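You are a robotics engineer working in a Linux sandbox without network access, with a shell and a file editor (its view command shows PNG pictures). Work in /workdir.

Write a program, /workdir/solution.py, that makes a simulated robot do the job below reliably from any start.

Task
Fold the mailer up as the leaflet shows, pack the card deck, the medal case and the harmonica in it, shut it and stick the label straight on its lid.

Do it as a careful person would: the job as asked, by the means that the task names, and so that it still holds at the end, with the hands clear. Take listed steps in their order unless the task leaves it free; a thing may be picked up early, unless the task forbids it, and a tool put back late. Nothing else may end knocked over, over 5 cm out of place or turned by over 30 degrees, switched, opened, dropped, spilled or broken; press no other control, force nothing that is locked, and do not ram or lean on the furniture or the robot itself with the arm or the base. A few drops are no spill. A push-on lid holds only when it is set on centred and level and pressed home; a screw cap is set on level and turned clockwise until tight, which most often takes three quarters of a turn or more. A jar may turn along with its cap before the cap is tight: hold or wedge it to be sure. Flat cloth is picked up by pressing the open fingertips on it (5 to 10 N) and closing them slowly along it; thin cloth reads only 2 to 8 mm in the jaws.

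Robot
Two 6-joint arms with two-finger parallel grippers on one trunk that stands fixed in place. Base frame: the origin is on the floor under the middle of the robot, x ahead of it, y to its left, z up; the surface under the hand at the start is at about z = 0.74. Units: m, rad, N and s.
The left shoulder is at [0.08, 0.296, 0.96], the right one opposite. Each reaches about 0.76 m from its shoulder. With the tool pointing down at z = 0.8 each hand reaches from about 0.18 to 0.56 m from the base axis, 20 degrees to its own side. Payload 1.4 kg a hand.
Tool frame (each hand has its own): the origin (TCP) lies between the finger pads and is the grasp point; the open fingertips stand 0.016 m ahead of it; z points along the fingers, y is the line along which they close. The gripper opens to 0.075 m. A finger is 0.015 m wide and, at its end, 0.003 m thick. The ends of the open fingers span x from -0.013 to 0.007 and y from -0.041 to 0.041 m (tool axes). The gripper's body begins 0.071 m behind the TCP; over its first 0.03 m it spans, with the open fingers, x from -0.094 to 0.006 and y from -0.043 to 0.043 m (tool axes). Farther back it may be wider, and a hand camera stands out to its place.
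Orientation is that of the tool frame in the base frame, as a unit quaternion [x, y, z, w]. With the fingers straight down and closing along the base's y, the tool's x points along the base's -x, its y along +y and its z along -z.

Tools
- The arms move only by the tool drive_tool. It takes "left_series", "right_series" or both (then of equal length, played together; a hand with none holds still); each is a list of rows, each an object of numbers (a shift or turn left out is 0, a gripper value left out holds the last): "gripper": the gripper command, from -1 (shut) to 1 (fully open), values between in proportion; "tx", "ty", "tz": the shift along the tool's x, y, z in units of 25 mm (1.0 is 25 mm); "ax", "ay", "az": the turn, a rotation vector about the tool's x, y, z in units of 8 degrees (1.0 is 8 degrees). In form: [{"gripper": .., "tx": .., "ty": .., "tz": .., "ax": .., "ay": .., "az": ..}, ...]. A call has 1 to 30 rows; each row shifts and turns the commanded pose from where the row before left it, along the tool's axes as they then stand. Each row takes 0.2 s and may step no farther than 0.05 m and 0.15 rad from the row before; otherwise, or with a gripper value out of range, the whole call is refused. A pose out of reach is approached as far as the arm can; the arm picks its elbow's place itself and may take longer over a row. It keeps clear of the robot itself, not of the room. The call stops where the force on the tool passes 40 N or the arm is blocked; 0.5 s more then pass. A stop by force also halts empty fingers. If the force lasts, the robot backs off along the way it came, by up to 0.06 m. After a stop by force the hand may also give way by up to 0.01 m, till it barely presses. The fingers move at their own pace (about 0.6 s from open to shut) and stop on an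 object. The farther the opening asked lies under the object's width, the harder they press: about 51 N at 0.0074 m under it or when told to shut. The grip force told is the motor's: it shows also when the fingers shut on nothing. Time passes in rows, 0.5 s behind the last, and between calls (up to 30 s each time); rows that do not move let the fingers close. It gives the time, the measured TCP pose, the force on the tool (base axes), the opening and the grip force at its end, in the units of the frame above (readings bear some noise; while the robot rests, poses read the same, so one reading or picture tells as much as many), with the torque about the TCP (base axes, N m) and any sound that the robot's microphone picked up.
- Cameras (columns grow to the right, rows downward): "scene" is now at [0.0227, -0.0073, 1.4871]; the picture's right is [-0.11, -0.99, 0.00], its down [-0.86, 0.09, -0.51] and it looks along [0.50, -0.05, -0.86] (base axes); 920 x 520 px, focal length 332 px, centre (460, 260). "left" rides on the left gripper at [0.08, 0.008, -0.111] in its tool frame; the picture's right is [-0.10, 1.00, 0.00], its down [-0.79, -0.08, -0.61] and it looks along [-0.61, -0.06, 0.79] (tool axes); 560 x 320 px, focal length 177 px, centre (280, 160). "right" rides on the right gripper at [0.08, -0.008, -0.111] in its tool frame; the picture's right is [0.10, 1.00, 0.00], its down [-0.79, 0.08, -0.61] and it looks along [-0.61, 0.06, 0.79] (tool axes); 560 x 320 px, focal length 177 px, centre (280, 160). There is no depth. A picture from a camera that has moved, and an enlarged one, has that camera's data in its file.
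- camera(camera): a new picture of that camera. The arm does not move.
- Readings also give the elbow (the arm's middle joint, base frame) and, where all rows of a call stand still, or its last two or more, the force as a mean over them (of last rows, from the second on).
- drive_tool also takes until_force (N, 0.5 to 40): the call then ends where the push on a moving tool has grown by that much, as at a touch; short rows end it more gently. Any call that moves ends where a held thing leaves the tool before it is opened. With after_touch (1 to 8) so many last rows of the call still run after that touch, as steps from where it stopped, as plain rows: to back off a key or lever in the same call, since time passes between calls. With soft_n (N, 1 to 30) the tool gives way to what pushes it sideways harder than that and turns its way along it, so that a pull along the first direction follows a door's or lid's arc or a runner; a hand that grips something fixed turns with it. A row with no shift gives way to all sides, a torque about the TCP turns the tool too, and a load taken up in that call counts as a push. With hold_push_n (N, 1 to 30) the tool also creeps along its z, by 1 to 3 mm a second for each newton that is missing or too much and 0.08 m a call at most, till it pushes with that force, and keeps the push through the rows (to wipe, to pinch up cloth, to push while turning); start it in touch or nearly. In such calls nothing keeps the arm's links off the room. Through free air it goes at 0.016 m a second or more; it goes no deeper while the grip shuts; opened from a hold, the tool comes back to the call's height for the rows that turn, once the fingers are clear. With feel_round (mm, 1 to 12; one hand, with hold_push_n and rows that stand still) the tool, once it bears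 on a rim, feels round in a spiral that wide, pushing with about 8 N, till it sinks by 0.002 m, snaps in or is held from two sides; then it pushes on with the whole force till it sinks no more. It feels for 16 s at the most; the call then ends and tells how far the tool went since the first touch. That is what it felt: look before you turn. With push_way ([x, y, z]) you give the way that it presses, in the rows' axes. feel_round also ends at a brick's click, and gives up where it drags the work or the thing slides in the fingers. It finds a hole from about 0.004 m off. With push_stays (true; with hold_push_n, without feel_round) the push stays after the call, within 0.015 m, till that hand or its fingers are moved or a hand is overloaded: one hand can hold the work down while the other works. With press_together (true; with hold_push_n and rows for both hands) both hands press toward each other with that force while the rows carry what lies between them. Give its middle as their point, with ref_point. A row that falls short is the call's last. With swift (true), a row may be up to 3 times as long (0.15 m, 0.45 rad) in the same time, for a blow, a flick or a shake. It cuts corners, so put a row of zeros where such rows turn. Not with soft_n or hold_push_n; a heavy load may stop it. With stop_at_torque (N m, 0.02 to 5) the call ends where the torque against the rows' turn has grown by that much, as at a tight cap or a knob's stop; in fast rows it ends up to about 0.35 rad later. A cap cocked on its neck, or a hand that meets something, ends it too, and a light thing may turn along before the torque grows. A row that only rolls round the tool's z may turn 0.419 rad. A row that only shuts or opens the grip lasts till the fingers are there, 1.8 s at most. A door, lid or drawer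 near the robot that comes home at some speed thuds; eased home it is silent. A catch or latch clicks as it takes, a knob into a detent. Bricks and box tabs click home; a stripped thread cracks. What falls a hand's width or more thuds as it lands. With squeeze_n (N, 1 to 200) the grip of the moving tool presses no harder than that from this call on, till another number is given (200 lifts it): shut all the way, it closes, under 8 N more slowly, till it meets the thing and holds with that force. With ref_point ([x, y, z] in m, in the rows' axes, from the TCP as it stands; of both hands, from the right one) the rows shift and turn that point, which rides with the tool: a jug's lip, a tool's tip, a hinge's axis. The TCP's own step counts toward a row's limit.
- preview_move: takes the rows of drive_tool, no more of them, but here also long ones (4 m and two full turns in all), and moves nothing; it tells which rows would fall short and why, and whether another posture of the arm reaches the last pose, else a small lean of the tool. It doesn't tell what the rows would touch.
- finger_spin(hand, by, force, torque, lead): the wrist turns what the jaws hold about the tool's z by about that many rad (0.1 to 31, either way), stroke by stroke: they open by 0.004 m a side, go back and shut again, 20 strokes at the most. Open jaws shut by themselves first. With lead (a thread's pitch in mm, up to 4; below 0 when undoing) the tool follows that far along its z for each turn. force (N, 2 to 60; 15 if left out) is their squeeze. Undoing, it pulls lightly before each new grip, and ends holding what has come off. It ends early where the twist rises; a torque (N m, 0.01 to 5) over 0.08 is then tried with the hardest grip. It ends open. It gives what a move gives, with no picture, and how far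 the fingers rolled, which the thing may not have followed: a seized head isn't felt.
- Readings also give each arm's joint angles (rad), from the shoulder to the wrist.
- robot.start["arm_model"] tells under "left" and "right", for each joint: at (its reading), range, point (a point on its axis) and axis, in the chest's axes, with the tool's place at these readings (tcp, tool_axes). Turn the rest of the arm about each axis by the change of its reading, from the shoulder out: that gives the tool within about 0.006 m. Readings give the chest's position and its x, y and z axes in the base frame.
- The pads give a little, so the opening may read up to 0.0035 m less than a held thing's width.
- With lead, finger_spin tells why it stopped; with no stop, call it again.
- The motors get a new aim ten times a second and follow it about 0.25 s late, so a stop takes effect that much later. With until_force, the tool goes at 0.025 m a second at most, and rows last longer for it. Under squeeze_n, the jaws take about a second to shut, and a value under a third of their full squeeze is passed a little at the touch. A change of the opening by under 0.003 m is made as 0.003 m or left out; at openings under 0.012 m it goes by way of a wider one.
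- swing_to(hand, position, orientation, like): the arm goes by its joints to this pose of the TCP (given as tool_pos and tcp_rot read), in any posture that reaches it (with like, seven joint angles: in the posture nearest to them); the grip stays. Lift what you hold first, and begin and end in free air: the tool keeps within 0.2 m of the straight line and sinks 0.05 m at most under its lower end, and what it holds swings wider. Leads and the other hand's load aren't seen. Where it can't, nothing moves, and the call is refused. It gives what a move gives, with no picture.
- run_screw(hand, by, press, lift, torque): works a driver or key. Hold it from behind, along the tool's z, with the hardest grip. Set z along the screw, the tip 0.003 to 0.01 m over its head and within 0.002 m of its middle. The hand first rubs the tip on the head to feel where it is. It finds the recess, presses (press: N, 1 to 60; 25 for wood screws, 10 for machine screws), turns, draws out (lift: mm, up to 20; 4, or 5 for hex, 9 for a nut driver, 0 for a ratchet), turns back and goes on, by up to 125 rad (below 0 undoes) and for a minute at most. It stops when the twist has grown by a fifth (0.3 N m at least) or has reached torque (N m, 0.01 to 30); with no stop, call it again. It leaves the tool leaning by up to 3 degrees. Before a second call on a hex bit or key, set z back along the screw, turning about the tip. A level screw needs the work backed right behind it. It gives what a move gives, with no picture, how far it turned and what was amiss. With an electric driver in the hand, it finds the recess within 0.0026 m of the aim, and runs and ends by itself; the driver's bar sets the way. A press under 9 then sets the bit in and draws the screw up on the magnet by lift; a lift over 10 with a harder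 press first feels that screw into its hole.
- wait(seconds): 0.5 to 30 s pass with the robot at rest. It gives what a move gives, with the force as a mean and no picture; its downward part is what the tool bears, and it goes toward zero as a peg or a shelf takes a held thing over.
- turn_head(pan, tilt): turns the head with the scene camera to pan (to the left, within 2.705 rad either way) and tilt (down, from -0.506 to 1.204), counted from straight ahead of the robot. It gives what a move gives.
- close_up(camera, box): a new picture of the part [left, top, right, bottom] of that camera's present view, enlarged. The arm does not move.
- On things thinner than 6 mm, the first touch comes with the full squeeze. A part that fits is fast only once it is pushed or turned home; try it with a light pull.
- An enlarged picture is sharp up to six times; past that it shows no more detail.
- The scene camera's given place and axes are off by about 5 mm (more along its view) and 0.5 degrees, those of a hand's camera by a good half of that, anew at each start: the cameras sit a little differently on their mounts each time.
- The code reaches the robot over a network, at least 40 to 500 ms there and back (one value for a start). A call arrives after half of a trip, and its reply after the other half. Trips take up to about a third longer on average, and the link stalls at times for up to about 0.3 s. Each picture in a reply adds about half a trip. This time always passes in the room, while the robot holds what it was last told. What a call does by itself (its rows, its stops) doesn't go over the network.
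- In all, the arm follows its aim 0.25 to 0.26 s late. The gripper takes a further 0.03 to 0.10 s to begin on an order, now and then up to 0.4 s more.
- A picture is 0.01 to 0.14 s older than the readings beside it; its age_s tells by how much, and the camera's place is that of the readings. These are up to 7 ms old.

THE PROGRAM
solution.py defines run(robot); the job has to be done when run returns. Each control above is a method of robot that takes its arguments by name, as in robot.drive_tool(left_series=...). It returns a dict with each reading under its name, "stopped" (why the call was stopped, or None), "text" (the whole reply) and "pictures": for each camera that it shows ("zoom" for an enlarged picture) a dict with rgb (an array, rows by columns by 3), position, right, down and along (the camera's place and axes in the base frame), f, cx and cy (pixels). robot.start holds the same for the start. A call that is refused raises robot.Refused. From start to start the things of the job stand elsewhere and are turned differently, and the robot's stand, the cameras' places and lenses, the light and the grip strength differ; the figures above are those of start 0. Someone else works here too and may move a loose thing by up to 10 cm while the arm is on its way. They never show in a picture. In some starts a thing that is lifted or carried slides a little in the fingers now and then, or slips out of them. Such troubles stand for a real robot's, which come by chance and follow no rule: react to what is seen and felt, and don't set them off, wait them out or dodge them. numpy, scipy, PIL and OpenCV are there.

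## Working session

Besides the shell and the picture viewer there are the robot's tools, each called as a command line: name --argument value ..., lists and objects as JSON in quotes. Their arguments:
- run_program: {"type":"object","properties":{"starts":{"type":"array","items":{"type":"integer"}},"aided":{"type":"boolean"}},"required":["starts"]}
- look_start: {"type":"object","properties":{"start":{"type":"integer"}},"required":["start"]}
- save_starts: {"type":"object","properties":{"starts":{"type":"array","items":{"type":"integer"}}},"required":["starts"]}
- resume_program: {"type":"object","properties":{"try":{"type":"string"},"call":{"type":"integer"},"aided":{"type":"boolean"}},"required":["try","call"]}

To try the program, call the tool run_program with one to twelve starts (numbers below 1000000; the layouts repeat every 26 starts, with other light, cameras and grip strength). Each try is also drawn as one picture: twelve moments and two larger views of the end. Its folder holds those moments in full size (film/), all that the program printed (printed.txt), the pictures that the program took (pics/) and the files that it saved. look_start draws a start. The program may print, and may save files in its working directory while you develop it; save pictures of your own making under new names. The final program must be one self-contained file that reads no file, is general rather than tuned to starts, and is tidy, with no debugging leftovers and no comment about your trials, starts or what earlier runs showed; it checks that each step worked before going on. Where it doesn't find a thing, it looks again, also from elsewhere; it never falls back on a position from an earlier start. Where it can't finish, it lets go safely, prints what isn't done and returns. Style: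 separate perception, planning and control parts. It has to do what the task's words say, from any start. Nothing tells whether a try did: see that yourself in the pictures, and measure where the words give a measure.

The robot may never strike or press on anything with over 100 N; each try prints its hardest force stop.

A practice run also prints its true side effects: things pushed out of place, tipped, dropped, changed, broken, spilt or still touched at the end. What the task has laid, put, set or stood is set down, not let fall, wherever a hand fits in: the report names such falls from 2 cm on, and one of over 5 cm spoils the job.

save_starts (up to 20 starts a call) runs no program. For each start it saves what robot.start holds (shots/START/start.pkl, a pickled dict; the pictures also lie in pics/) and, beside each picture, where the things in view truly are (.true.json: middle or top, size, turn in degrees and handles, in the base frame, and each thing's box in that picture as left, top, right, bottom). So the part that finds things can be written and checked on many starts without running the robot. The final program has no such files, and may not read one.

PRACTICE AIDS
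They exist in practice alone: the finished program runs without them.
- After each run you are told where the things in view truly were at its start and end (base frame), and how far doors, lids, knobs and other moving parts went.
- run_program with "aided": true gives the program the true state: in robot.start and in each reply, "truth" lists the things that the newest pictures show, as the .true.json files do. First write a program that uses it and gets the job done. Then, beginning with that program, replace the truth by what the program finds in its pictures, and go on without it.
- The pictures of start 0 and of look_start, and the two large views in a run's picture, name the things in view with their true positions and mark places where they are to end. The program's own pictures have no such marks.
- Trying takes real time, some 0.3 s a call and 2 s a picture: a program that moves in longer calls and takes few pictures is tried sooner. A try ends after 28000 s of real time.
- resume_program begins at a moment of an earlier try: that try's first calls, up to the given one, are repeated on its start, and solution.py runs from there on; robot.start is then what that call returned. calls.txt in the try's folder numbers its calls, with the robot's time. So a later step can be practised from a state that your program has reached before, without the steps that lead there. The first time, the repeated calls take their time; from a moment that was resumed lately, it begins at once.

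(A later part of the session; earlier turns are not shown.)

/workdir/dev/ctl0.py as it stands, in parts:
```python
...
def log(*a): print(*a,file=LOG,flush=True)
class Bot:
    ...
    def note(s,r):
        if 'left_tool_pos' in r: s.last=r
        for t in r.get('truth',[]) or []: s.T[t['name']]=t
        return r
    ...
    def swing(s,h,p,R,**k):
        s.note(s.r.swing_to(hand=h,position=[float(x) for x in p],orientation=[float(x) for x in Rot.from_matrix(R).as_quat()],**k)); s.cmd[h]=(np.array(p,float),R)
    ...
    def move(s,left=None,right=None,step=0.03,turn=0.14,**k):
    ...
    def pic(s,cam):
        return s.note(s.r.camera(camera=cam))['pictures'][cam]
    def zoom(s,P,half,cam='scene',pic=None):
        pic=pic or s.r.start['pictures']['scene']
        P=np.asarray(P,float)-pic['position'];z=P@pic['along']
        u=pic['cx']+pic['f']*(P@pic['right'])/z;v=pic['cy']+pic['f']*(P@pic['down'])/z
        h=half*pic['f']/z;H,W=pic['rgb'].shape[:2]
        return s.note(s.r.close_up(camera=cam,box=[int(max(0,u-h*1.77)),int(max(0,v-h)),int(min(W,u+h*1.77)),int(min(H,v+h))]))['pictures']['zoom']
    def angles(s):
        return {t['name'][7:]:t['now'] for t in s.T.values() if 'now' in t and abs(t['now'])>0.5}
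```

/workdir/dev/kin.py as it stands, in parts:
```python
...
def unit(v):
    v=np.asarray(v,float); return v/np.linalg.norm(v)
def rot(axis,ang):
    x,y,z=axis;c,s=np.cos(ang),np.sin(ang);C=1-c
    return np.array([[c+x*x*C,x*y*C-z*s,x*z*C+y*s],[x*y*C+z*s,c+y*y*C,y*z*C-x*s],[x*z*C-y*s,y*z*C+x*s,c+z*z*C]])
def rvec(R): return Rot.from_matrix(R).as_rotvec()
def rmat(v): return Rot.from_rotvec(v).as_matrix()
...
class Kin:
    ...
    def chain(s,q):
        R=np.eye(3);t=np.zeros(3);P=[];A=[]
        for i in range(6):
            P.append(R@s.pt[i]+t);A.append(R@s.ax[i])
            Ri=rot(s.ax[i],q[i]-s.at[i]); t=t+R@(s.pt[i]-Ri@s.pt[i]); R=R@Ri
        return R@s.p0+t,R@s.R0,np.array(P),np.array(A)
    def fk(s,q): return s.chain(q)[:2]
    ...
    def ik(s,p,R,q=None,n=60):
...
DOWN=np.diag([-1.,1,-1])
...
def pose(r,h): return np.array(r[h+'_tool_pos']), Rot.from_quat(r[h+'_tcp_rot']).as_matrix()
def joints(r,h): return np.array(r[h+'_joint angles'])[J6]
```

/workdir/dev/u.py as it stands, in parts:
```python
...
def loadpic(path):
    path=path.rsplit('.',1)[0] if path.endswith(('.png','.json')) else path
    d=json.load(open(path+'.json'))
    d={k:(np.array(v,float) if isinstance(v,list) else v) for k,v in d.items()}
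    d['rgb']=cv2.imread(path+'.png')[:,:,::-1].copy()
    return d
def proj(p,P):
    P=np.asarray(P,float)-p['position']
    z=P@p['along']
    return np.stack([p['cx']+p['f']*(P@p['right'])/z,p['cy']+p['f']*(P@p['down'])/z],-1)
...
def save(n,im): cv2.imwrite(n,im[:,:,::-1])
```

View /workdir/dev/t.png

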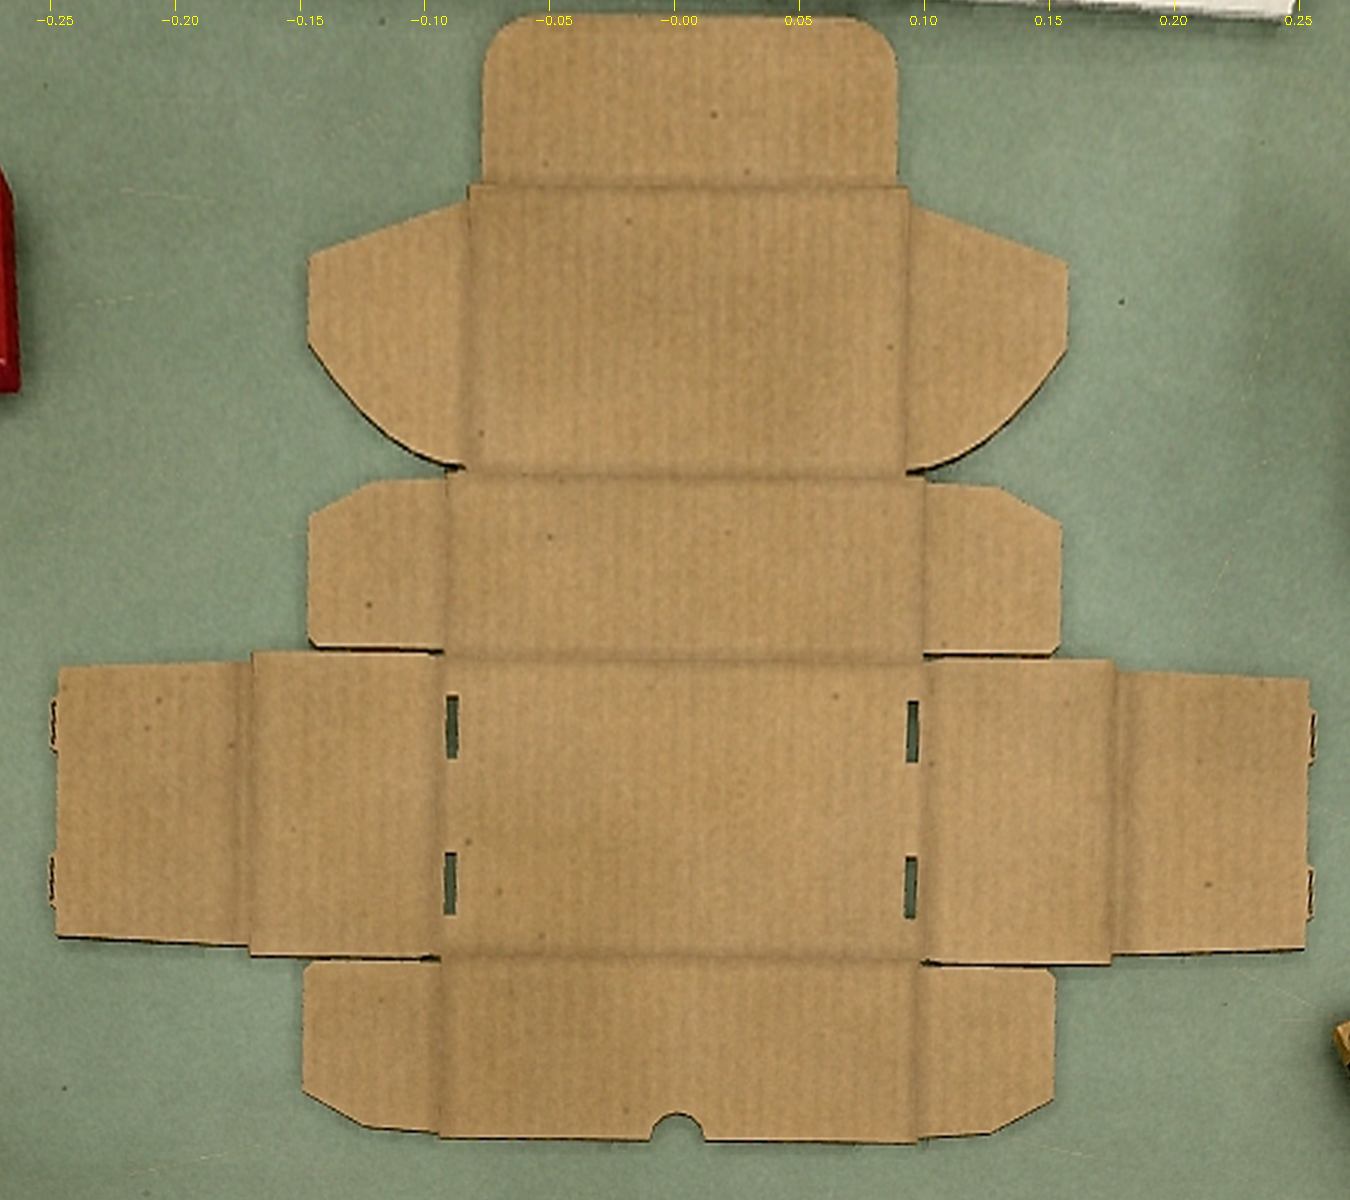

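```bash
cd /workdir/dev; cat > cal0.py <<'E'
from u import *
from kin import *
from scipy.optimize import least_squares
from scipy.ndimage import map_coordinates
half=[(0,-.1205),(.0078,-.1237),(.011,-.1315),(.095,-.1315),(.095,-.130),(.123,-.128),(.149,-.115),(.149,-.0655),(.146,-.0625),(.0983,-.0615),(.0983,-.0605),(.1713,-.0605),(.1713,-.0565),(.2487,-.054),
(.2487,.054),(.1713,.0565),(.1713,.0605),(.0983,.0605),(.0983,.0615),(.146,.0625),(.149,.0655),(.149,.115),(.123,.128),(.095,.130),(.0873,.1335),(.105,.137),(.120,.146),(.136,.163),(.150,.183),(.150,.2175),(.0873,.240),(.0873,.2469),(.0822,.2469),(.0822,.2935),(.0763,.3076),(.0622,.3135),(0,.3135)]
OUT=np.array(half+[(-x,y) for x,y in half[::-1]])
def samples(step=0.004):
    P=[];N=[];I=[]
    for i,(a,b) in enumerate(zip(OUT[:-1],OUT[1:])):
        L=np.linalg.norm(b-a)
        if L<0.014: continue
        d=(b-a)/L
        for t in np.arange(0.003,L-0.002,step):
            p=a+t*d
            if .058<abs(p[1])<.064 and abs(p[0])<.153: continue
            if .125<p[1]<.14 and abs(p[0])<.11: continue
            if abs(p[0])>.248 and .018<abs(p[1])<.045: continue
            P.append(p);N.append([d[1],-d[0]]);I.append(i)
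    return np.array(P),np.array(N),np.array(I)
def moved(p,x):
    R=rmat(x[3:6]);q=dict(p);q['position']=p['position']+x[:3]
    for k in('right','down','along'): q[k]=R@p[k]
    return q
def fitcam(p,c,yaw,x=None):
    im=p['rgb'].astype(float)+4;s=im.sum(2)
    card=((im[...,0]-im[...,1])/s)
    lo,hi=np.percentile(card[s>150],[10,90]);th=(lo+hi)/2
    ch=np.clip((card-th)/(hi-lo)*2,-1,1)
    ok=cv2.erode((s>0.45*np.percentile(s,70)).astype(np.uint8),np.ones((1,1)))
    ok=cv2.morphologyEx(ok,cv2.MORPH_CLOSE,np.ones((7,7)));ok=cv2.erode(ok,np.ones((5,5))).astype(float)
    P,N,I=samples();Rm=rot([0,0,1],np.radians(yaw))
    W=np.c_[P,np.zeros(len(P))]@Rm.T+[c[0],c[1],0.7415];WN=np.c_[N,np.zeros(len(P))]@Rm.T
    x=np.zeros(6) if x is None else x
    H,Wd=s.shape
    for rad in (22,22,16,12,8,6,4,3,3):
        q=moved(p,x);uv=proj(q,W);T=np.cross(WN,[0,0,1]);t=proj(q,W+T*1e-3)-uv;n=np.c_[-t[:,1],t[:,0]];n/=np.linalg.norm(n,axis=1)[:,None]
        n*=np.sign(np.sum(n*(proj(q,W+WN*1e-3)-uv),1))[:,None]
        ts=np.arange(-rad-3,rad+3.1,.5);S=uv[:,None]+ts[None,:,None]*n[:,None]-.5
        pr=map_coordinates(ch,[S[...,1],S[...,0]],order=1);v=map_coordinates(ok,[S[...,1],S[...,0]],order=1)
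        g=(pr[:,:-4]-pr[:,4:])*np.minimum(v[:,:-4],v[:,4:]);g=cv2.GaussianBlur(g,(5,1),1);tt=ts[2:-2]
        k=np.clip(np.argmax(g*(1-.3*(tt/(rad+3))**2),1),1,len(tt)-2);ii=np.arange(len(k))
        a,b_,c_=g[ii,k-1],g[ii,k],g[ii,k+1];off=tt[k]+.5*np.clip((a-c_)/(2*(a-2*b_+c_)-1e-9),-1,1)
        good=(b_>.5)&((W-q['position'])@q['along']>.03)
        tgt=uv+off[:,None]*n
        f=lambda x:np.r_[np.sum((proj(moved(p,x),W[good])-tgt[good])*n[good],1),x[:3]/.02,x[3:]/.1]
        r=least_squares(f,x,loss='cauchy',f_scale=max(.5,rad/4),x_scale=.01);x=r.x
    return x,np.median(np.abs(r.fun[:-6])),good.sum(),(P,N,I,good,off)
if __name__=='__main__':
    import sys
    data,m,st=pickle.load(open(sys.argv[1]+'/data.pkl','rb'))
    out=[];ims=[]
    for h,p,r in data:
        x,res,n,_=fitcam(p,m['centre'],m['yaw'])
        if r:
            tp,tR=pose(r,h);R=rmat(x[3:]);tip=p['position']+x[:3]+R@(tp-p['position'])
            print(h[0],f'{res:.2f} {n:3d}','dTCP',np.round((tip-tp)*1e3,1),'rot(tool)',np.round(np.degrees(tR.T@x[3:]),1),'q',np.round(joints(r,h),2))
            out.append((h,joints(r,h),tp,tR,tip,R@tR,res,n))
            im=p['rgb'].copy()
            Rm=rot([0,0,1],np.radians(m['yaw']));W=np.c_[OUT,np.zeros(len(OUT))]@Rm.T+[*m['centre'][:2],.743]
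            cv2.polylines(im,[(proj(moved(p,x),W)*16-8).astype(np.int32)],True,(0,255,255),1,cv2.LINE_AA,4);ims.append(im)
        else: print(h,f'{res:.2f} {n:3d}',np.round(x[:3]*1e3,1),np.round(np.degrees(x[3:]),2))
    pickle.dump((out,st),open('cal.pkl','wb'))
    save('t.png',np.vstack([np.hstack(ims[i:i+3]) for i in (0,3,12)]))
E
python3 cal0.py ../runs/005_start12
```

```text
scene 0.24 389 [ 2.3 -5.  -5.9] [0.19 0.37 0.71]
scene 0.28 149 [10.9 -9.6  5.2] [0.32 1.22 0.92]
scene 0.27 154 [11.1 -1.   6.2] [0.06 1.27 0.53]
scene 0.21 209 [ -1.4  -4.6 -10.3] [0.18 0.03 0.69]
scene 0.27 188 [ 2.4 -4.7 -6.6] [0.18 0.37 0.7 ]
l 0.18 176 dTCP [ -4.3  -0.2 -12.6] rot(tool) [ 0.5 -0.6 -3.5] q [ 0.84  0.74  1.53  0.56  2.08 -1.71]
l 0.22 200 dTCP [ 4.5  0.2 -5.2] rot(tool) [ 0.5 -0.4 -3.9] q [0.55 0.58 1.65 0.8  1.57 0.3 ]
l 0.16 176 dTCP [ 1.7  9.7 -8.9] rot(tool) [ 0.3 -0.1 -3.6] q [0.65 0.49 1.97 0.16 1.16 1.92]
l 0.17 239 dTCP [-0.3 -4.2 -1.3] rot(tool) [-0.  -0.9 -3.7] q [ 0.29  0.84  1.1   1.16  0.97 -1.03]
l 0.19 152 dTCP [ -7.6   0.5 -10.4] rot(tool) [ 0.2 -0.7 -3.9] q [ 0.82  0.8   1.28  0.86  1.63 -1.78]
l 0.16 197 dTCP [ 1.9  7.4 -5.7] rot(tool) [ 0.3 -0.1 -3.5] q [0.66 0.12 2.44 0.07 1.68 1.81]
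l 0.17 204 dTCP [ 5.1  4.6 -6. ] rot(tool) [ 0.7 -0.3 -3.5] q [0.77 0.78 1.33 0.56 1.81 0.3 ]
l 0.21 250 dTCP [ 3.1 -1.1 -3.5] rot(tool) [ 0.3 -0.5 -3.8] q [ 0.47  0.47  1.66  0.68  1.46 -0.21]
l 0.18 199 dTCP [  1.9  -1.7 -10.4] rot(tool) [ 0.4 -0.1 -3.8] q [ 0.98  0.84  1.25  1.02  1.81 -0.01]
l 0.19 117 dTCP [ 6.5  5.3 -8.7] rot(tool) [ 1.  -0.5 -3.9] q [0.5  1.19 0.68 1.31 1.41 0.44]
l 0.17 102 dTCP [ 1.6  7.8 -6.3] rot(tool) [ 0.9  0.3 -3.9] q [0.29 0.74 1.54 1.01 1.19 1.66]
l 0.16 272 dTCP [ 2.1 -4.  -1.9] rot(tool) [ 0.1 -0.5 -3.7] q [ 0.5   0.06  2.22  0.36  1.45 -0.2 ]
l 0.18 210 dTCP [ 4.4  1.4 -4.2] rot(tool) [ 0.4 -0.3 -4. ] q [0.61 0.54 1.86 0.48 1.7  0.31]
l 0.21 247 dTCP [  4.6   1.5 -10.6] rot(tool) [ 0.5 -0.  -4. ] q [1.05 0.91 1.08 1.25 2.18 0.5 ]
l 0.20 160 dTCP [ 5.8  3.  -6.2] rot(tool) [ 0.6 -0.2 -4.3] q [0.48 0.84 1.51 0.8  1.57 0.48]
r 0.15 177 dTCP [-4.6 11.9 -0.4] rot(tool) [ 2.5 -1.8 -0.7] q [ 1.1   0.77  1.28  0.7   1.72 -0.36]
r 0.17 228 dTCP [ 3.8  7.6 -8.6] rot(tool) [ 1.4 -3.7 -0.6] q [0.72 0.66 1.4  1.14 1.48 0.35]
r 0.18 191 dTCP [  2.2   6.5 -12.4] rot(tool) [ 1.2 -4.  -1.3] q [0.63 0.87 1.32 1.17 1.3  0.41]
r 0.18 209 dTCP [ 1.7 10.1 -9.4] rot(tool) [ 1.2 -3.8 -0.2] q [0.86 0.98 1.07 1.22 1.72 0.36]
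r 0.20 196 dTCP [-1.4  3.4 -7.9] rot(tool) [-2.3 -3.1 -0.6] q [0.75 1.11 0.76 1.28 1.57 1.35]
r 0.18 150 dTCP [-4.6 13.  -3.2] rot(tool) [2.7 2.6 1.2] q [ 0.8   1.11  1.01  1.18  2.14 -1.58]
r 0.20 260 dTCP [ 2.5  7.3 -2.8] rot(tool) [-0.6 -3.7 -0.4] q [0.82 0.62 1.5  0.71 1.68 0.8 ]
r 0.17 163 dTCP [-5.2 12.3  3.7] rot(tool) [ 2.8  1.6 -0.4] q [ 0.78  0.49  1.93  0.22  1.69 -1.59]
r 0.14 195 dTCP [-3.2  3.6 -7. ] rot(tool) [-3.5 -1.4 -1.3] q [0.69 0.67 1.37 1.04 1.36 1.91]
r 0.16 243 dTCP [-1.5 13.3 -1.3] rot(tool) [ 3.5  0.5 -0.8] q [ 0.65  0.8   1.08  1.12  1.55 -1.08]
r 0.21 264 dTCP [ 3.5  7.8 -0.6] rot(tool) [-0.2 -3.7 -0.1] q [0.79 0.43 1.82 0.56 1.75 0.64]
r 0.11 198 dTCP [-1.1  9.2  5.6] rot(tool) [ 3.   0.  -1.5] q [ 0.48  0.41  1.84  0.24  1.22 -1.03]
r 0.18 244 dTCP [ 1.5 10.6 -3.4] rot(tool) [ 1.8 -3.1 -1.1] q [0.8  0.58 1.59 0.67 1.48 0.12]
r 0.21 249 dTCP [ 1.1  4.5 -8.9] rot(tool) [-1.6 -3.7 -0.9] q [0.68 0.78 1.25 1.16 1.5  1.06]
r 0.14 145 dTCP [ 4.9  4.1 -6. ] rot(tool) [ 0.6 -3.8 -0.5] q [0.48 0.84 1.51 0.8  1.57 0.48]
```

View /workdir/dev/t.png

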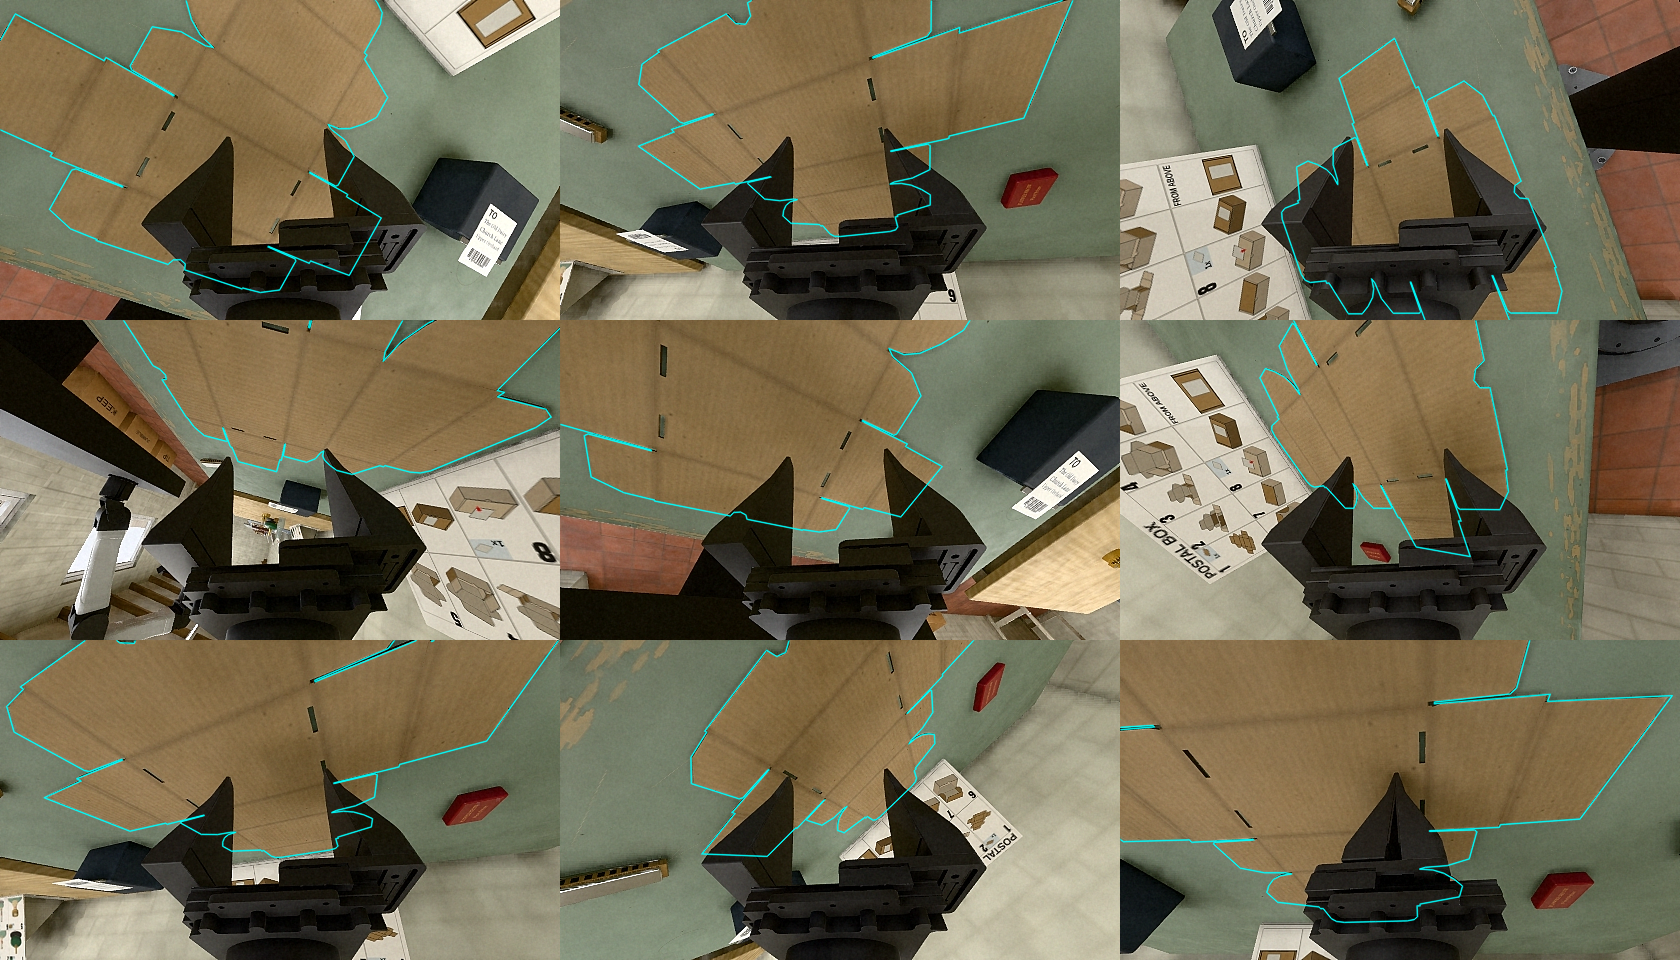

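```bash
cd /workdir/dev; cat > cal1.py <<'E'
from u import *
from kin import *
from scipy.optimize import least_squares
out,st=pickle.load(open('cal.pkl','rb'))
np.set_printoptions(suppress=True,linewidth=200)
def gtorque(K,q):
    p,R,P,A=K.chain(q)
    ms=[(1.47,(P[1]+P[2])/2,1),(0.98,(P[2]+P[3])/2,2),(0.47,(P[3]+P[4])/2,3),(0.4,P[4],4),(0.6,p+R@[-.04,0,-.1],5)]
    return np.array([sum(m*9.81*np.cross(c-P[j],[0,0,-1])@A[j] for m,c,k in ms if k>=j) for j in range(6)])
for mode in ('off','off+sag','off+sag+bl'):
  for h in ('left','right'):
    K=Kin(st,h);D=[o for o in out if o[0]==h]
    G=[gtorque(K,o[1]) for o in D]
    def f(x,raw=False):
        r=[]
        for (_,q,tp,tR,tip,Rt,res,n),g in zip(D,G):
            qq=q+x[:6]
            if 'sag' in mode: qq=qq+x[15:21]*g*0.01
            if 'bl' in mode: qq=qq+x[21:27]*np.tanh(g/0.05)
            p,R=K.fk(qq);p0,R0=K.fk(q);p=p-p0+tp;R=R@R0.T@tR
            p=p+R@x[6:9];R=R@rmat(x[9:12])
            Rw=rot([0,0,1],x[14]);c=np.array([.41,.033,0]);p=Rw@(p-c)+c+[x[12],x[13],0]
            r.append(np.r_[(p-tip)*1e3,np.degrees(rvec(R@Rt.T))*4])
        if raw: return np.array(r)
        return np.r_[np.ravel(r),x[:6]/.05,x[6:9]/.004,x[9:12]/.007,x[12:14]/.0005,x[14]/.007,x[15:21]/1,x[21:]/.02]
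    x=least_squares(f,np.zeros(27),x_scale=.01).x
    r=f(x,True)
    print(mode,h,'rms',np.round(np.sqrt((r**2).mean(0))/[1,1,1,4,4,4],2),'off',np.round(np.degrees(x[:6]),2),'cam',np.round(x[6:9]*1e3,1),np.round(np.degrees(x[9:12]),2),'w',np.round(np.degrees(x[14]),2),'sag',np.round(x[15:21]*.01,4),'bl',np.round(np.degrees(x[21:]),2))
    if mode=='off+sag+bl': print(np.round(np.c_[r/[1,1,1,4,4,4],G],1))
E
python3 cal1.py
```

```text
off left rms [0.97 1.92 1.61 0.17 0.2  0.21] off [-0.56  0.19  1.22 -1.42 -0.51  3.21] cam [-6.4  1.2  1.1] [ 0.21 -0.39 -0.07] w -0.24 sag [0. 0. 0. 0. 0. 0.] bl [0. 0. 0. 0. 0. 0.]
off right rms [1.37 1.56 1.22 0.26 0.25 0.21] off [ 1.7  -0.86  2.25 -4.11  2.51  0.86] cam [-4.1 -1.6  2. ] [-0.15 -0.16  0.03] w -0.25 sag [0. 0. 0. 0. 0. 0.] bl [0. 0. 0. 0. 0. 0.]
off+sag left rms [0.85 1.62 1.55 0.21 0.18 0.21] off [-0.54 -0.62 -0.18 -1.47 -0.54  3.23] cam [-6.8  1.7  2.1] [ 0.13 -0.4  -0.08] w -0.15 sag [-0.      0.0009  0.0057  0.004   0.0038  0.0009] bl [0. 0. 0. 0. 0. 0.]
off+sag right rms [1.2  1.34 0.95 0.26 0.22 0.21] off [ 1.73 -2.78  1.1  -4.08  2.54  0.89] cam [-4.1 -1.6  3.6] [-0.16 -0.12  0.03] w -0.34 sag [ 0.      0.0026  0.005   0.0026  0.0079 -0.0009] bl [0. 0. 0. 0. 0. 0.]
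off+sag+bl left rms [0.78 1.59 1.54 0.22 0.17 0.2 ] off [-0.53 -0.57 -0.19 -2.41 -0.55  3.23] cam [-6.9  1.8  2.3] [ 0.13 -0.41 -0.08] w -0.12 sag [0.     0.001  0.0058 0.0029 0.0002 0.0002] bl [ 0.   -0.09 -0.03  1.03  0.06  0.8 ]
[[-0.3  2.   0.7 -0.4  0.1  0.1  0.  10.5  5.   0.6 -0.2  0. ]
 [ 0.5  1.  -0.8 -0.1  0.  -0.1  0.   9.3  4.8  0.4  0.  -0. ]
 [ 0.  -1.3  0.9  0.   0.  -0.1  0.   8.6  4.7  0.8  0.2 -0. ]
 [ 0.8  0.4 -2.7 -0.1  0.2 -0.1  0.  11.2  5.1  0.3  0.2 -0. ]
 [ 1.2  0.4  0.7 -0.1  0.2 -0.   0.  11.1  5.2  0.5 -0.   0. ]
 [-0.1  1.9  2.  -0.2  0.1  0.1  0.   5.4  4.4  0.8 -0.  -0. ]
 [-0.2 -2.8  0.3  0.3  0.3  0.4  0.  11.2  5.4  0.8 -0.1  0. ]
 [-0.1 -0.  -1.7 -0.   0.2 -0.1  0.   9.   5.2  0.6  0.  -0. ]
 [ 1.5 -0.3  2.2 -0.3  0.2  0.   0.  11.1  4.9  0.3 -0.1  0. ]
 [-0.  -3.2 -0.6  0.4  0.3 -0.2  0.  12.7  5.   0.2  0.1 -0. ]
 [-1.2  0.4 -1.8  0.1  0.2 -0.3  0.   9.9  4.4  0.1  0.2  0. ]
 [-0.   2.5 -1.  -0.2  0.1  0.   0.   5.6  5.1  0.8  0.   0. ]
 [ 0.3 -0.1  0.2 -0.1  0.  -0.2  0.   8.8  4.6  0.6 -0.   0. ]
 [ 1.6 -1.6  3.   0.1  0.2  0.   0.  11.4  4.9  0.1 -0.2  0. ]
 [-0.5 -0.3 -0.2 -0.1 -0.1 -0.5  0.  10.5  4.4  0.2  0.   0. ]]
off+sag+bl right rms [1.11 1.29 0.92 0.28 0.18 0.17] off [ 1.74 -2.44  1.26 -4.3   2.56  0.93] cam [-4.  -1.5  3.8] [-0.17 -0.08  0.03] w -0.3 sag [-0.      0.0025  0.0039 -0.0002  0.0019 -0.0002] bl [ 0.   -0.39  0.2   0.31  0.12 -1.12]
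[[ 0.9  1.1  0.4  0.4  0.1 -0.3  0.  11.1  5.4  0.7 -0.1  0. ]
 [-0.9 -0.9 -0.1 -0.   0.1  0.3  0.   9.9  4.9  0.2  0.  -0. ]
 [ 0.5 -0.  -0.3 -0.2  0.   0.2  0.  10.7  4.5 -0.1  0.1 -0. ]
 [ 1.2 -0.9  1.5 -0.1  0.1  0.2  0.  11.6  4.8  0.  -0.   0. ]
 [ 2.7  3.3 -0.5 -0.3  0.2  0.1  0.  12.5  5.1  0.2  0.   0. ]
 [ 1.4  0.1  0.4  0.1 -0.1  0.2  0.  12.1  4.7  0.  -0.2 -0. ]
 [-0.7 -0.1  1.   0.4  0.2 -0.   0.  10.   5.2  0.6 -0.  -0. ]
 [-0.3 -1.6  1.5  0.2 -0.1  0.   0.   8.7  4.8  0.8 -0.1  0. ]
 [ 0.4 -0.1 -0.8 -0.4  0.1 -0.   0.  10.2  5.1  0.3  0.1  0. ]
 [ 1.7  0.5 -1.8 -0.2  0.3  0.   0.  11.2  5.3  0.4 -0.   0. ]
 [-0.7 -1.5  0.8  0.5 -0.   0.1  0.   8.5  5.   0.6 -0.1 -0. ]
 [-0.9  2.1 -1.3 -0.1  0.3  0.1  0.   8.6  5.3  1.   0.1  0. ]
 [ 0.  -1.1  0.6  0.2  0.3 -0.2  0.   9.7  5.1  0.6  0.  -0. ]
 [ 0.6 -0.   0.  -0.4  0.1  0.1  0.  10.7  4.9  0.2  0.   0. ]
 [-0.6  0.9 -0.  -0.1 -0.   0.3  0.  10.5  4.4  0.2  0.   0. ]]
```

```bash
cd /workdir/dev; cat > t.py <<'E'
from u import *
from kin import *
p=loadpic('../runs/004_start1/pics/041_zoom.png')
tp=np.array([0.2502,0.0499,1.0984]);R=rmat(np.radians([87.7,-23.1,23.5]))@DOWN
def onplane(uv,n,d0):
    d=p['along']+((uv[0]-p['cx'])/p['f'])*p['right']+((uv[1]-p['cy'])/p['f'])*p['down']
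    o=R.T@(p['position']-tp);d=R.T@d;t=(d0-o[n])/d[n];return o+t*d
print(R.T@(p['position']-tp))
for uv in [(203,308),(204,278),(230,250),(280,195),(340,130),(375,70),(395,12),(412,308),(430,306),(432,10),(502,270),(502,5),(660,225),(660,62)]:
    print(uv,np.round(onplane(np.array(uv,float),1,0.0)*1e3,1))
data,m,st=pickle.load(open('../runs/005_start12/data.pkl','rb'))
ims=[]
for h in ('left','right'):
    D=[d for d in data if d[0]==h]
    for d in (D[7],D[-1]):
        pp=d[1];tp_,R_=pose(d[2],h);w=d[2][h+'_width']/2
        if len(ims)%2==0: print(h,np.round(R_.T@(pp['position']-tp_),4),np.round(R_.T@np.c_[pp['right'],pp['down'],pp['along']],4).T.tolist())
        im=cv2.resize(pp['rgb'][110:260,130:440],None,fx=3,fy=3,interpolation=cv2.INTER_CUBIC);im=np.clip(255*(im/255.)**.55,0,255).astype(np.uint8)
        for sg in (1,-1):
            P=np.array([[.006,sg*w,-.071],[.006,sg*w,.016],[-.004,sg*w,.016],[-.06,sg*w,-.045]])@R_.T+tp_
            cv2.polylines(im,[((proj(pp,P)-[130,110])*3*16).astype(np.int32)],False,(0,255,255),1,cv2.LINE_AA,4)
        ims.append(im)
save('t.png',np.vstack([np.hstack(ims[:2]),np.hstack(ims[2:])]))
E
python3 t.py
```

```text
[ 0.00556341  0.44996349 -0.05175822]
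(203, 308) [13.9  0.  20. ]
(204, 278) [ 3.5  0.  19.4]
(230, 250) [-6.   0.  10.2]
(280, 195) [-24.6   0.   -7.6]
(340, 130) [-46.7   0.  -29. ]
(375, 70) [-67.3   0.  -41.7]
(395, 12) [-87.3   0.  -49.2]
(412, 308) [ 15.8   0.  -52.5]
(430, 306) [ 15.2   0.  -58.8]
(432, 10) [-87.7   0.  -62.1]
(502, 270) [  3.4   0.  -84.1]
(502, 5) [-88.9   0.  -86.5]
(660, 225) [ -10.9    0.  -139.6]
(660, 62) [ -67.8    0.  -141.1]
left [ 0.0798  0.0075 -0.1124] [[-0.0988, 0.9952, 0.0017], [-0.7868, -0.077, -0.6123], [-0.6092, -0.0618, 0.7905]]
right [ 0.0798 -0.008  -0.1117] [[0.0992, 0.9951, 0.0006], [-0.7873, 0.0788, -0.6115], [-0.6086, 0.0601, 0.7912]]
```

View /workdir/dev/t.png

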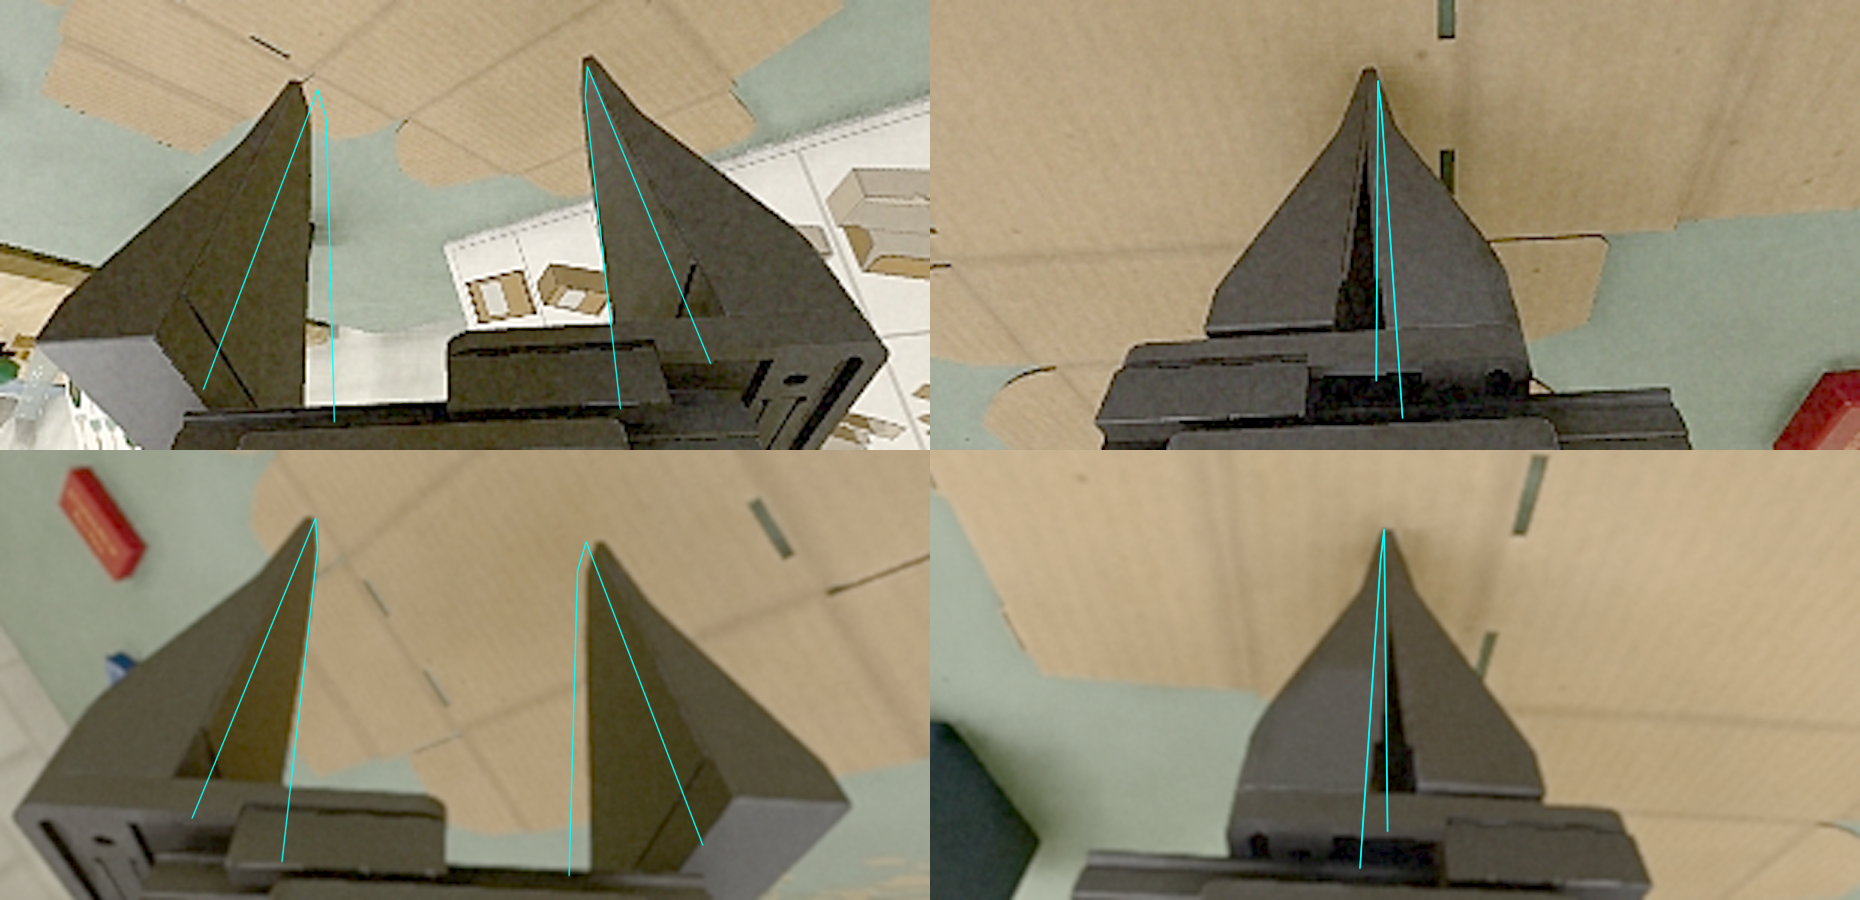

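```bash
cd /workdir
cat > dev/ctl1.py <<'E'
def gtorque(K,q):
    p,R,P,A=K.chain(q)
    ms=[(1.47,(P[1]+P[2])/2,1),(0.98,(P[2]+P[3])/2,2),(0.47,(P[3]+P[4])/2,3),(0.4,P[4],4),(0.6,p+R@[-.04,0,-.1],5)]
    return np.array([sum(m*9.81*np.cross(c-P[j],[0,0,-1])@A[j] for m,c,k in ms if k>=j) for j in range(6)])
CAL12={'left':(np.radians([-0.54,-0.62,-0.18,-1.47,-0.54,3.23]),np.array([0,.0009,.0057,.004,.0038,0])),
       'right':(np.radians([1.73,-2.78,1.1,-4.08,2.54,0.89]),np.array([0,.0026,.005,.0026,.0079,0]))}
TIP=np.array([0.001,0,0.016])
class CBot(Bot):
    def __init__(s,robot,cal,K=None):
        Bot.__init__(s,robot); s.cal=cal; s.K=K or {h:Kin(robot.start,h) for h in s.cmd}
        s.want={h:s.true(h) for h in s.cmd}; s.q={h:joints(s.last,h) for h in s.cmd}; s.open={h:s.last[h+'_width'] for h in s.cmd}
    def dq(s,h,q): return s.cal[h][0]+s.cal[h][1]*gtorque(s.K[h],q)
    def true(s,h):
        q=joints(s.last,h); return s.K[h].fk(q+s.dq(h,q))
    def tocmd(s,h,p,R):
        K=s.K[h];q,e=K.ik(p,R,s.q[h])
        if e>2e-3: log('UNREACH',h,np.round(p,3),round(e,4),np.round(q,2))
        s.q[h]=q; return K.fk(q-s.dq(h,q))
    def tswing(s,h,p,R,pt=TIP):
        p=np.array(p)-R@pt; s.q[h]=s.K[h].at; c=s.tocmd(h,p,R); q=s.q[h]
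        s.swing(h,*c,like=[float(x) for x in np.insert(q,2,0)]); s.want[h]=(p,R)
    def tmove(s,left=None,right=None,step=0.025,turn=0.13,**k):
        W={}
        for h,way in (('left',left),('right',right)):
            if not way: continue
            W[h]=[];p,R=s.want[h]
            for w in way:
                pt=w[3] if len(w)>3 else TIP
                a=p+R@pt;R1=R if len(w)<2 or w[1] is None else w[1];b=a if w[0] is None else np.array(w[0],float)
                g=w[2] if len(w)>2 else None
                v=rvec(R.T@R1);n=max(1,int(np.ceil(max(np.linalg.norm(b-a)/step,np.linalg.norm(v)/turn))))
                for i in range(1,n+1):
                    Ri=R@rmat(v*i/n);pi=a+(b-a)*i/n-Ri@pt;W[h].append((*s.tocmd(h,pi,Ri),g))
                p,R=pi,Ri
            s.want[h]=(p,R)
        r=s.move(**W,step=.049,turn=.149,**k)
        if r['stopped']:
            for h in W: s.want[h]=s.true(h)
        return r
    def t(s,h,p=None,R=None,g=None,pt=TIP,**k): return s.tmove(**{h:[(p,R,g,pt)]},**k)
    def mframe(s):
        m=s.T['mailer'];s.c=np.array([*m['centre'][:2],0.74]);s.Rm=rot([0,0,1],np.radians(m['yaw']))
    def M(s,x,y,z): return s.c+s.Rm@[x,y,z]
    def st(s,h,tag='',pt=TIP):
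        p,R=s.true(h);w,Rw=s.want[h];r=s.last
        log(f"{tag} t={r['time']} {h[0]} at={np.round(s.Rm.T@(p+R@pt-s.c)*1e3,1)} want={np.round(s.Rm.T@(w+Rw@pt-s.c)*1e3,1)} F={np.round(s.Rm.T@r[h+'_contact_force'],1)} w={r[h+'_width']} {r['stopped'] or ''}",[l for l in r['text'].split('\n') if 'sound' in l or 'heard' in l] or '')
    def look(s,tag='',half=0.2,at=(0,0.03,0.03),cams=()):
        s.zoom(s.M(*at),half)
        for c in cams: s.pic(c)
        m=s.T['mailer'];log('   ',tag,m['centre'],m['yaw'],m['tilt'],s.angles())
def axes(z,x=None,y=None):
    z=unit(z)
    if x is not None: x=unit(x-np.dot(x,z)*z); y=np.cross(z,x)
    else: y=unit(y-np.dot(y,z)*z); x=np.cross(y,z)
    return np.c_[x,y,z]
def lean(toward,tilt):
    t=np.radians(tilt); return unit(toward)*np.sin(t)+np.array([0,0,-np.cos(t)])
E
cat > dev/e2.py <<'E'
def run(robot):
    b=CBot(robot,CAL12);b.note(robot.start);b.mframe();M=b.M;Rm=b.Rm
    b.tswing('right',M(.25,0,.15),DOWN)
    b.tswing('left',M(-.03,0,.1),DOWN)
    b.t('left',M(-.03,0,-.025),g=-1);b.st('left','hold')
    for tilt in (50,):
        R=Rm@axes(lean([-1,0,0],tilt),x=np.array([0,-1.,0]))
        sg=1 if R[2,1]<0 else -1
        pt=np.array([.001,sg*.012,.016]);g=.024/.075*2-1
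        b.t('right',M(.262,0,.04),R,g,pt)
        b.t('right',M(.262,0,-.006),pt=pt);b.st('right','down',pt)
        for x in (.25,.245,.24,.235,.23):
            b.t('right',M(x,0,-.006),pt=pt);b.st('right','push',pt)
        b.look('pushed',cams=['right'])
        for z in (.0,.006,.012,.02,.03):
            b.t('right',M(.23-z*.2,0,z),pt=pt);b.st('right','lift',pt);b.look('',cams=['right'])
        b.t('right',M(.27,0,.04),pt=pt);b.look('released')
E
cat dev/kin.py dev/ctl0.py dev/ctl1.py dev/e2.py > solution.py
cat > dev/sheet.py <<'E'
import sys,glob,cv2,numpy as np,os
def last(): return sorted(glob.glob('/workdir/runs/*'))[-1]
if __name__=='__main__':
    a=sys.argv[1:];run=last() if a[0]=='-' else glob.glob('/workdir/runs/%03d_*'%int(a[0]))[0]
    pat=a[1];cols=int(a[2]) if len(a)>2 else 3
    f=sorted(sum([glob.glob(f'{run}/pics/*{p}*.png') for p in pat.split(',')],[]));f=[x for x in f if not os.path.basename(x).startswith('000')] or f
    if len(a)>3: f=eval('f['+a[3]+']') if ':' in a[3] else [f[int(i)] for i in a[3].split(',')]
    w=(int(a[4]) if len(a)>4 else 1680)//cols;h=int(w*.568);ims=[]
    for x in f:
        im=cv2.resize(cv2.imread(x),(w,h),interpolation=cv2.INTER_AREA);im=(255*(im/255.)**.8).astype(np.uint8);cv2.putText(im,os.path.basename(x)[:-4],(4,16),0,.5,(0,255,255),1);ims.append(im)
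    while len(ims)%cols: ims.append(ims[0]*0)
    cv2.imwrite('/workdir/dev/t.png',np.vstack([np.hstack(ims[i:i+cols]) for i in range(0,len(ims),cols)]));print(run,len(f))
E
```

```text
(no output)
```

run_program --starts '[12]' --aided true

```text
start 12: the program ran to its end; ended at 22 s after 29 calls; force stops 1, the hardest at 40 N; side effects: keepsake label is still touched; picture: runs/006_start12/film.png
truly, at the start (base frame, m): mailer middle [0.41, 0.033, 0.741], turned -87.0 degrees; card deck middle [0.47, 0.441, 0.748], turned -139.0 degrees; mailer inside top [0.414, 0.033, 0.743], turned -87.0 degrees; medal case middle [0.597, 0.334, 0.748], turned -174.0 degrees; harmonica middle [0.296, -0.266, 0.748], turned -151.0 degrees; label middle [0.524, -0.319, 0.815], turned -88.0 degrees; mailer left front ear middle [0.31, 0.15, 0.741], turned to -0.0 degrees (shut 90.0, open 0.0); mailer left wall top middle [0.402, 0.208, 0.741], turned to 0.0 degrees (shut 90.0, open 0.0); mailer left inner wall middle [0.4, 0.247, 0.741], turned to 0.0 degrees (shut 90.0, open 0.0); mailer left outer wall middle [0.403, 0.168, 0.741], turned to -0.0 degrees (shut 90.0, open 0.0); mailer right front ear middle [0.321, -0.093, 0.741], turned to -0.0 degrees (shut 90.0, open 0.0); mailer front wall middle [0.315, 0.029, 0.741], turned to -0.0 degrees (shut 90.0, open 0.0); mailer left back ear middle [0.498, 0.159, 0.741], turned to 0.0 degrees (shut 90.0, open 0.0); mailer right outer wall middle [0.416, -0.102, 0.741], turned to -0.0 degrees (shut 90.0, open 0.0); mailer right wall top middle [0.418, -0.142, 0.741], turned to 0.0 degrees (shut 90.0, open 0.0); mailer back wall middle [0.505, 0.037, 0.741], turned to -0.0 degrees (shut 90.0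, open 0.0)
truly, at the end (base frame, m): mailer middle [0.41, 0.033, 0.742], turned -87.0 degrees; card deck middle [0.47, 0.441, 0.748], turned -139.0 degrees; mailer inside top [0.414, 0.033, 0.743], turned -87.0 degrees; medal case middle [0.597, 0.334, 0.748], turned -174.0 degrees; harmonica middle [0.296, -0.266, 0.748], turned -151.0 degrees; label middle [0.524, -0.319, 0.815], turned -88.0 degrees; mailer right inner wall middle [0.42, -0.181, 0.742], turned to -0.0 degrees (shut 90.0, open 0.0); mailer back wall middle [0.505, 0.037, 0.742], turned to -0.0 degrees (shut 90.0, open 0.0); mailer front wall middle [0.315, 0.029, 0.742], turned to 0.0 degrees (shut 90.0, open 0.0); mailer left outer wall middle [0.403, 0.168, 0.742], turned to 0.0 degrees (shut 90.0, open 0.0); mailer right wall top middle [0.418, -0.142, 0.742], turned to -0.0 degrees (shut 90.0, open 0.0); mailer left back ear middle [0.498, 0.159, 0.742], turned to 0.0 degrees (shut 90.0, open 0.0); mailer left front ear middle [0.31, 0.15, 0.742], turned to 0.0 degrees (shut 90.0, open 0.0); mailer left wall top middle [0.402, 0.208, 0.742], turned to -0.0 degrees (shut 90.0, open 0.0); mailer right outer wall middle [0.416, -0.102, 0.742], turned to 0.0 degrees (shut 90.0, open 0.0); label feeder middle [0.562, -0.318, 0.777], turned -88.0 degrees
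truly, parts that move: mailer left front ear turns from 90 (shut) to 0 (open) degrees: -0 at the start, -0 to -0 on the way, 0 at the end; mailer left wall top turns from 90 (shut) to 0 (open) degrees: 0 at the start, 0 to 0 on the way, -0 at the end; mailer left inner wall turns from 90 (shut) to 0 (open) degrees: 0 at the start, 0 to 0 on the way, 0 at the end; mailer left outer wall turns from 90 (shut) to 0 (open) degrees: -0 at the start, -0 to -0 on the way, 0 at the end; mailer right front ear turns from 90 (shut) to 0 (open) degrees: -0 at the start, -0 to -0 on the way, 0 at the end; mailer front wall turns from 90 (shut) to 0 (open) degrees: -0 at the start, -0 to -0 on the way, 0 at the end; mailer left back ear turns from 90 (shut) to 0 (open) degrees: 0 at the start, 0 to 0 on the way, 0 at the end; mailer right outer wall turns from 90 (shut) to 0 (open) degrees: -0 at the start, -0 to -0 on the way, 0 at the end
```

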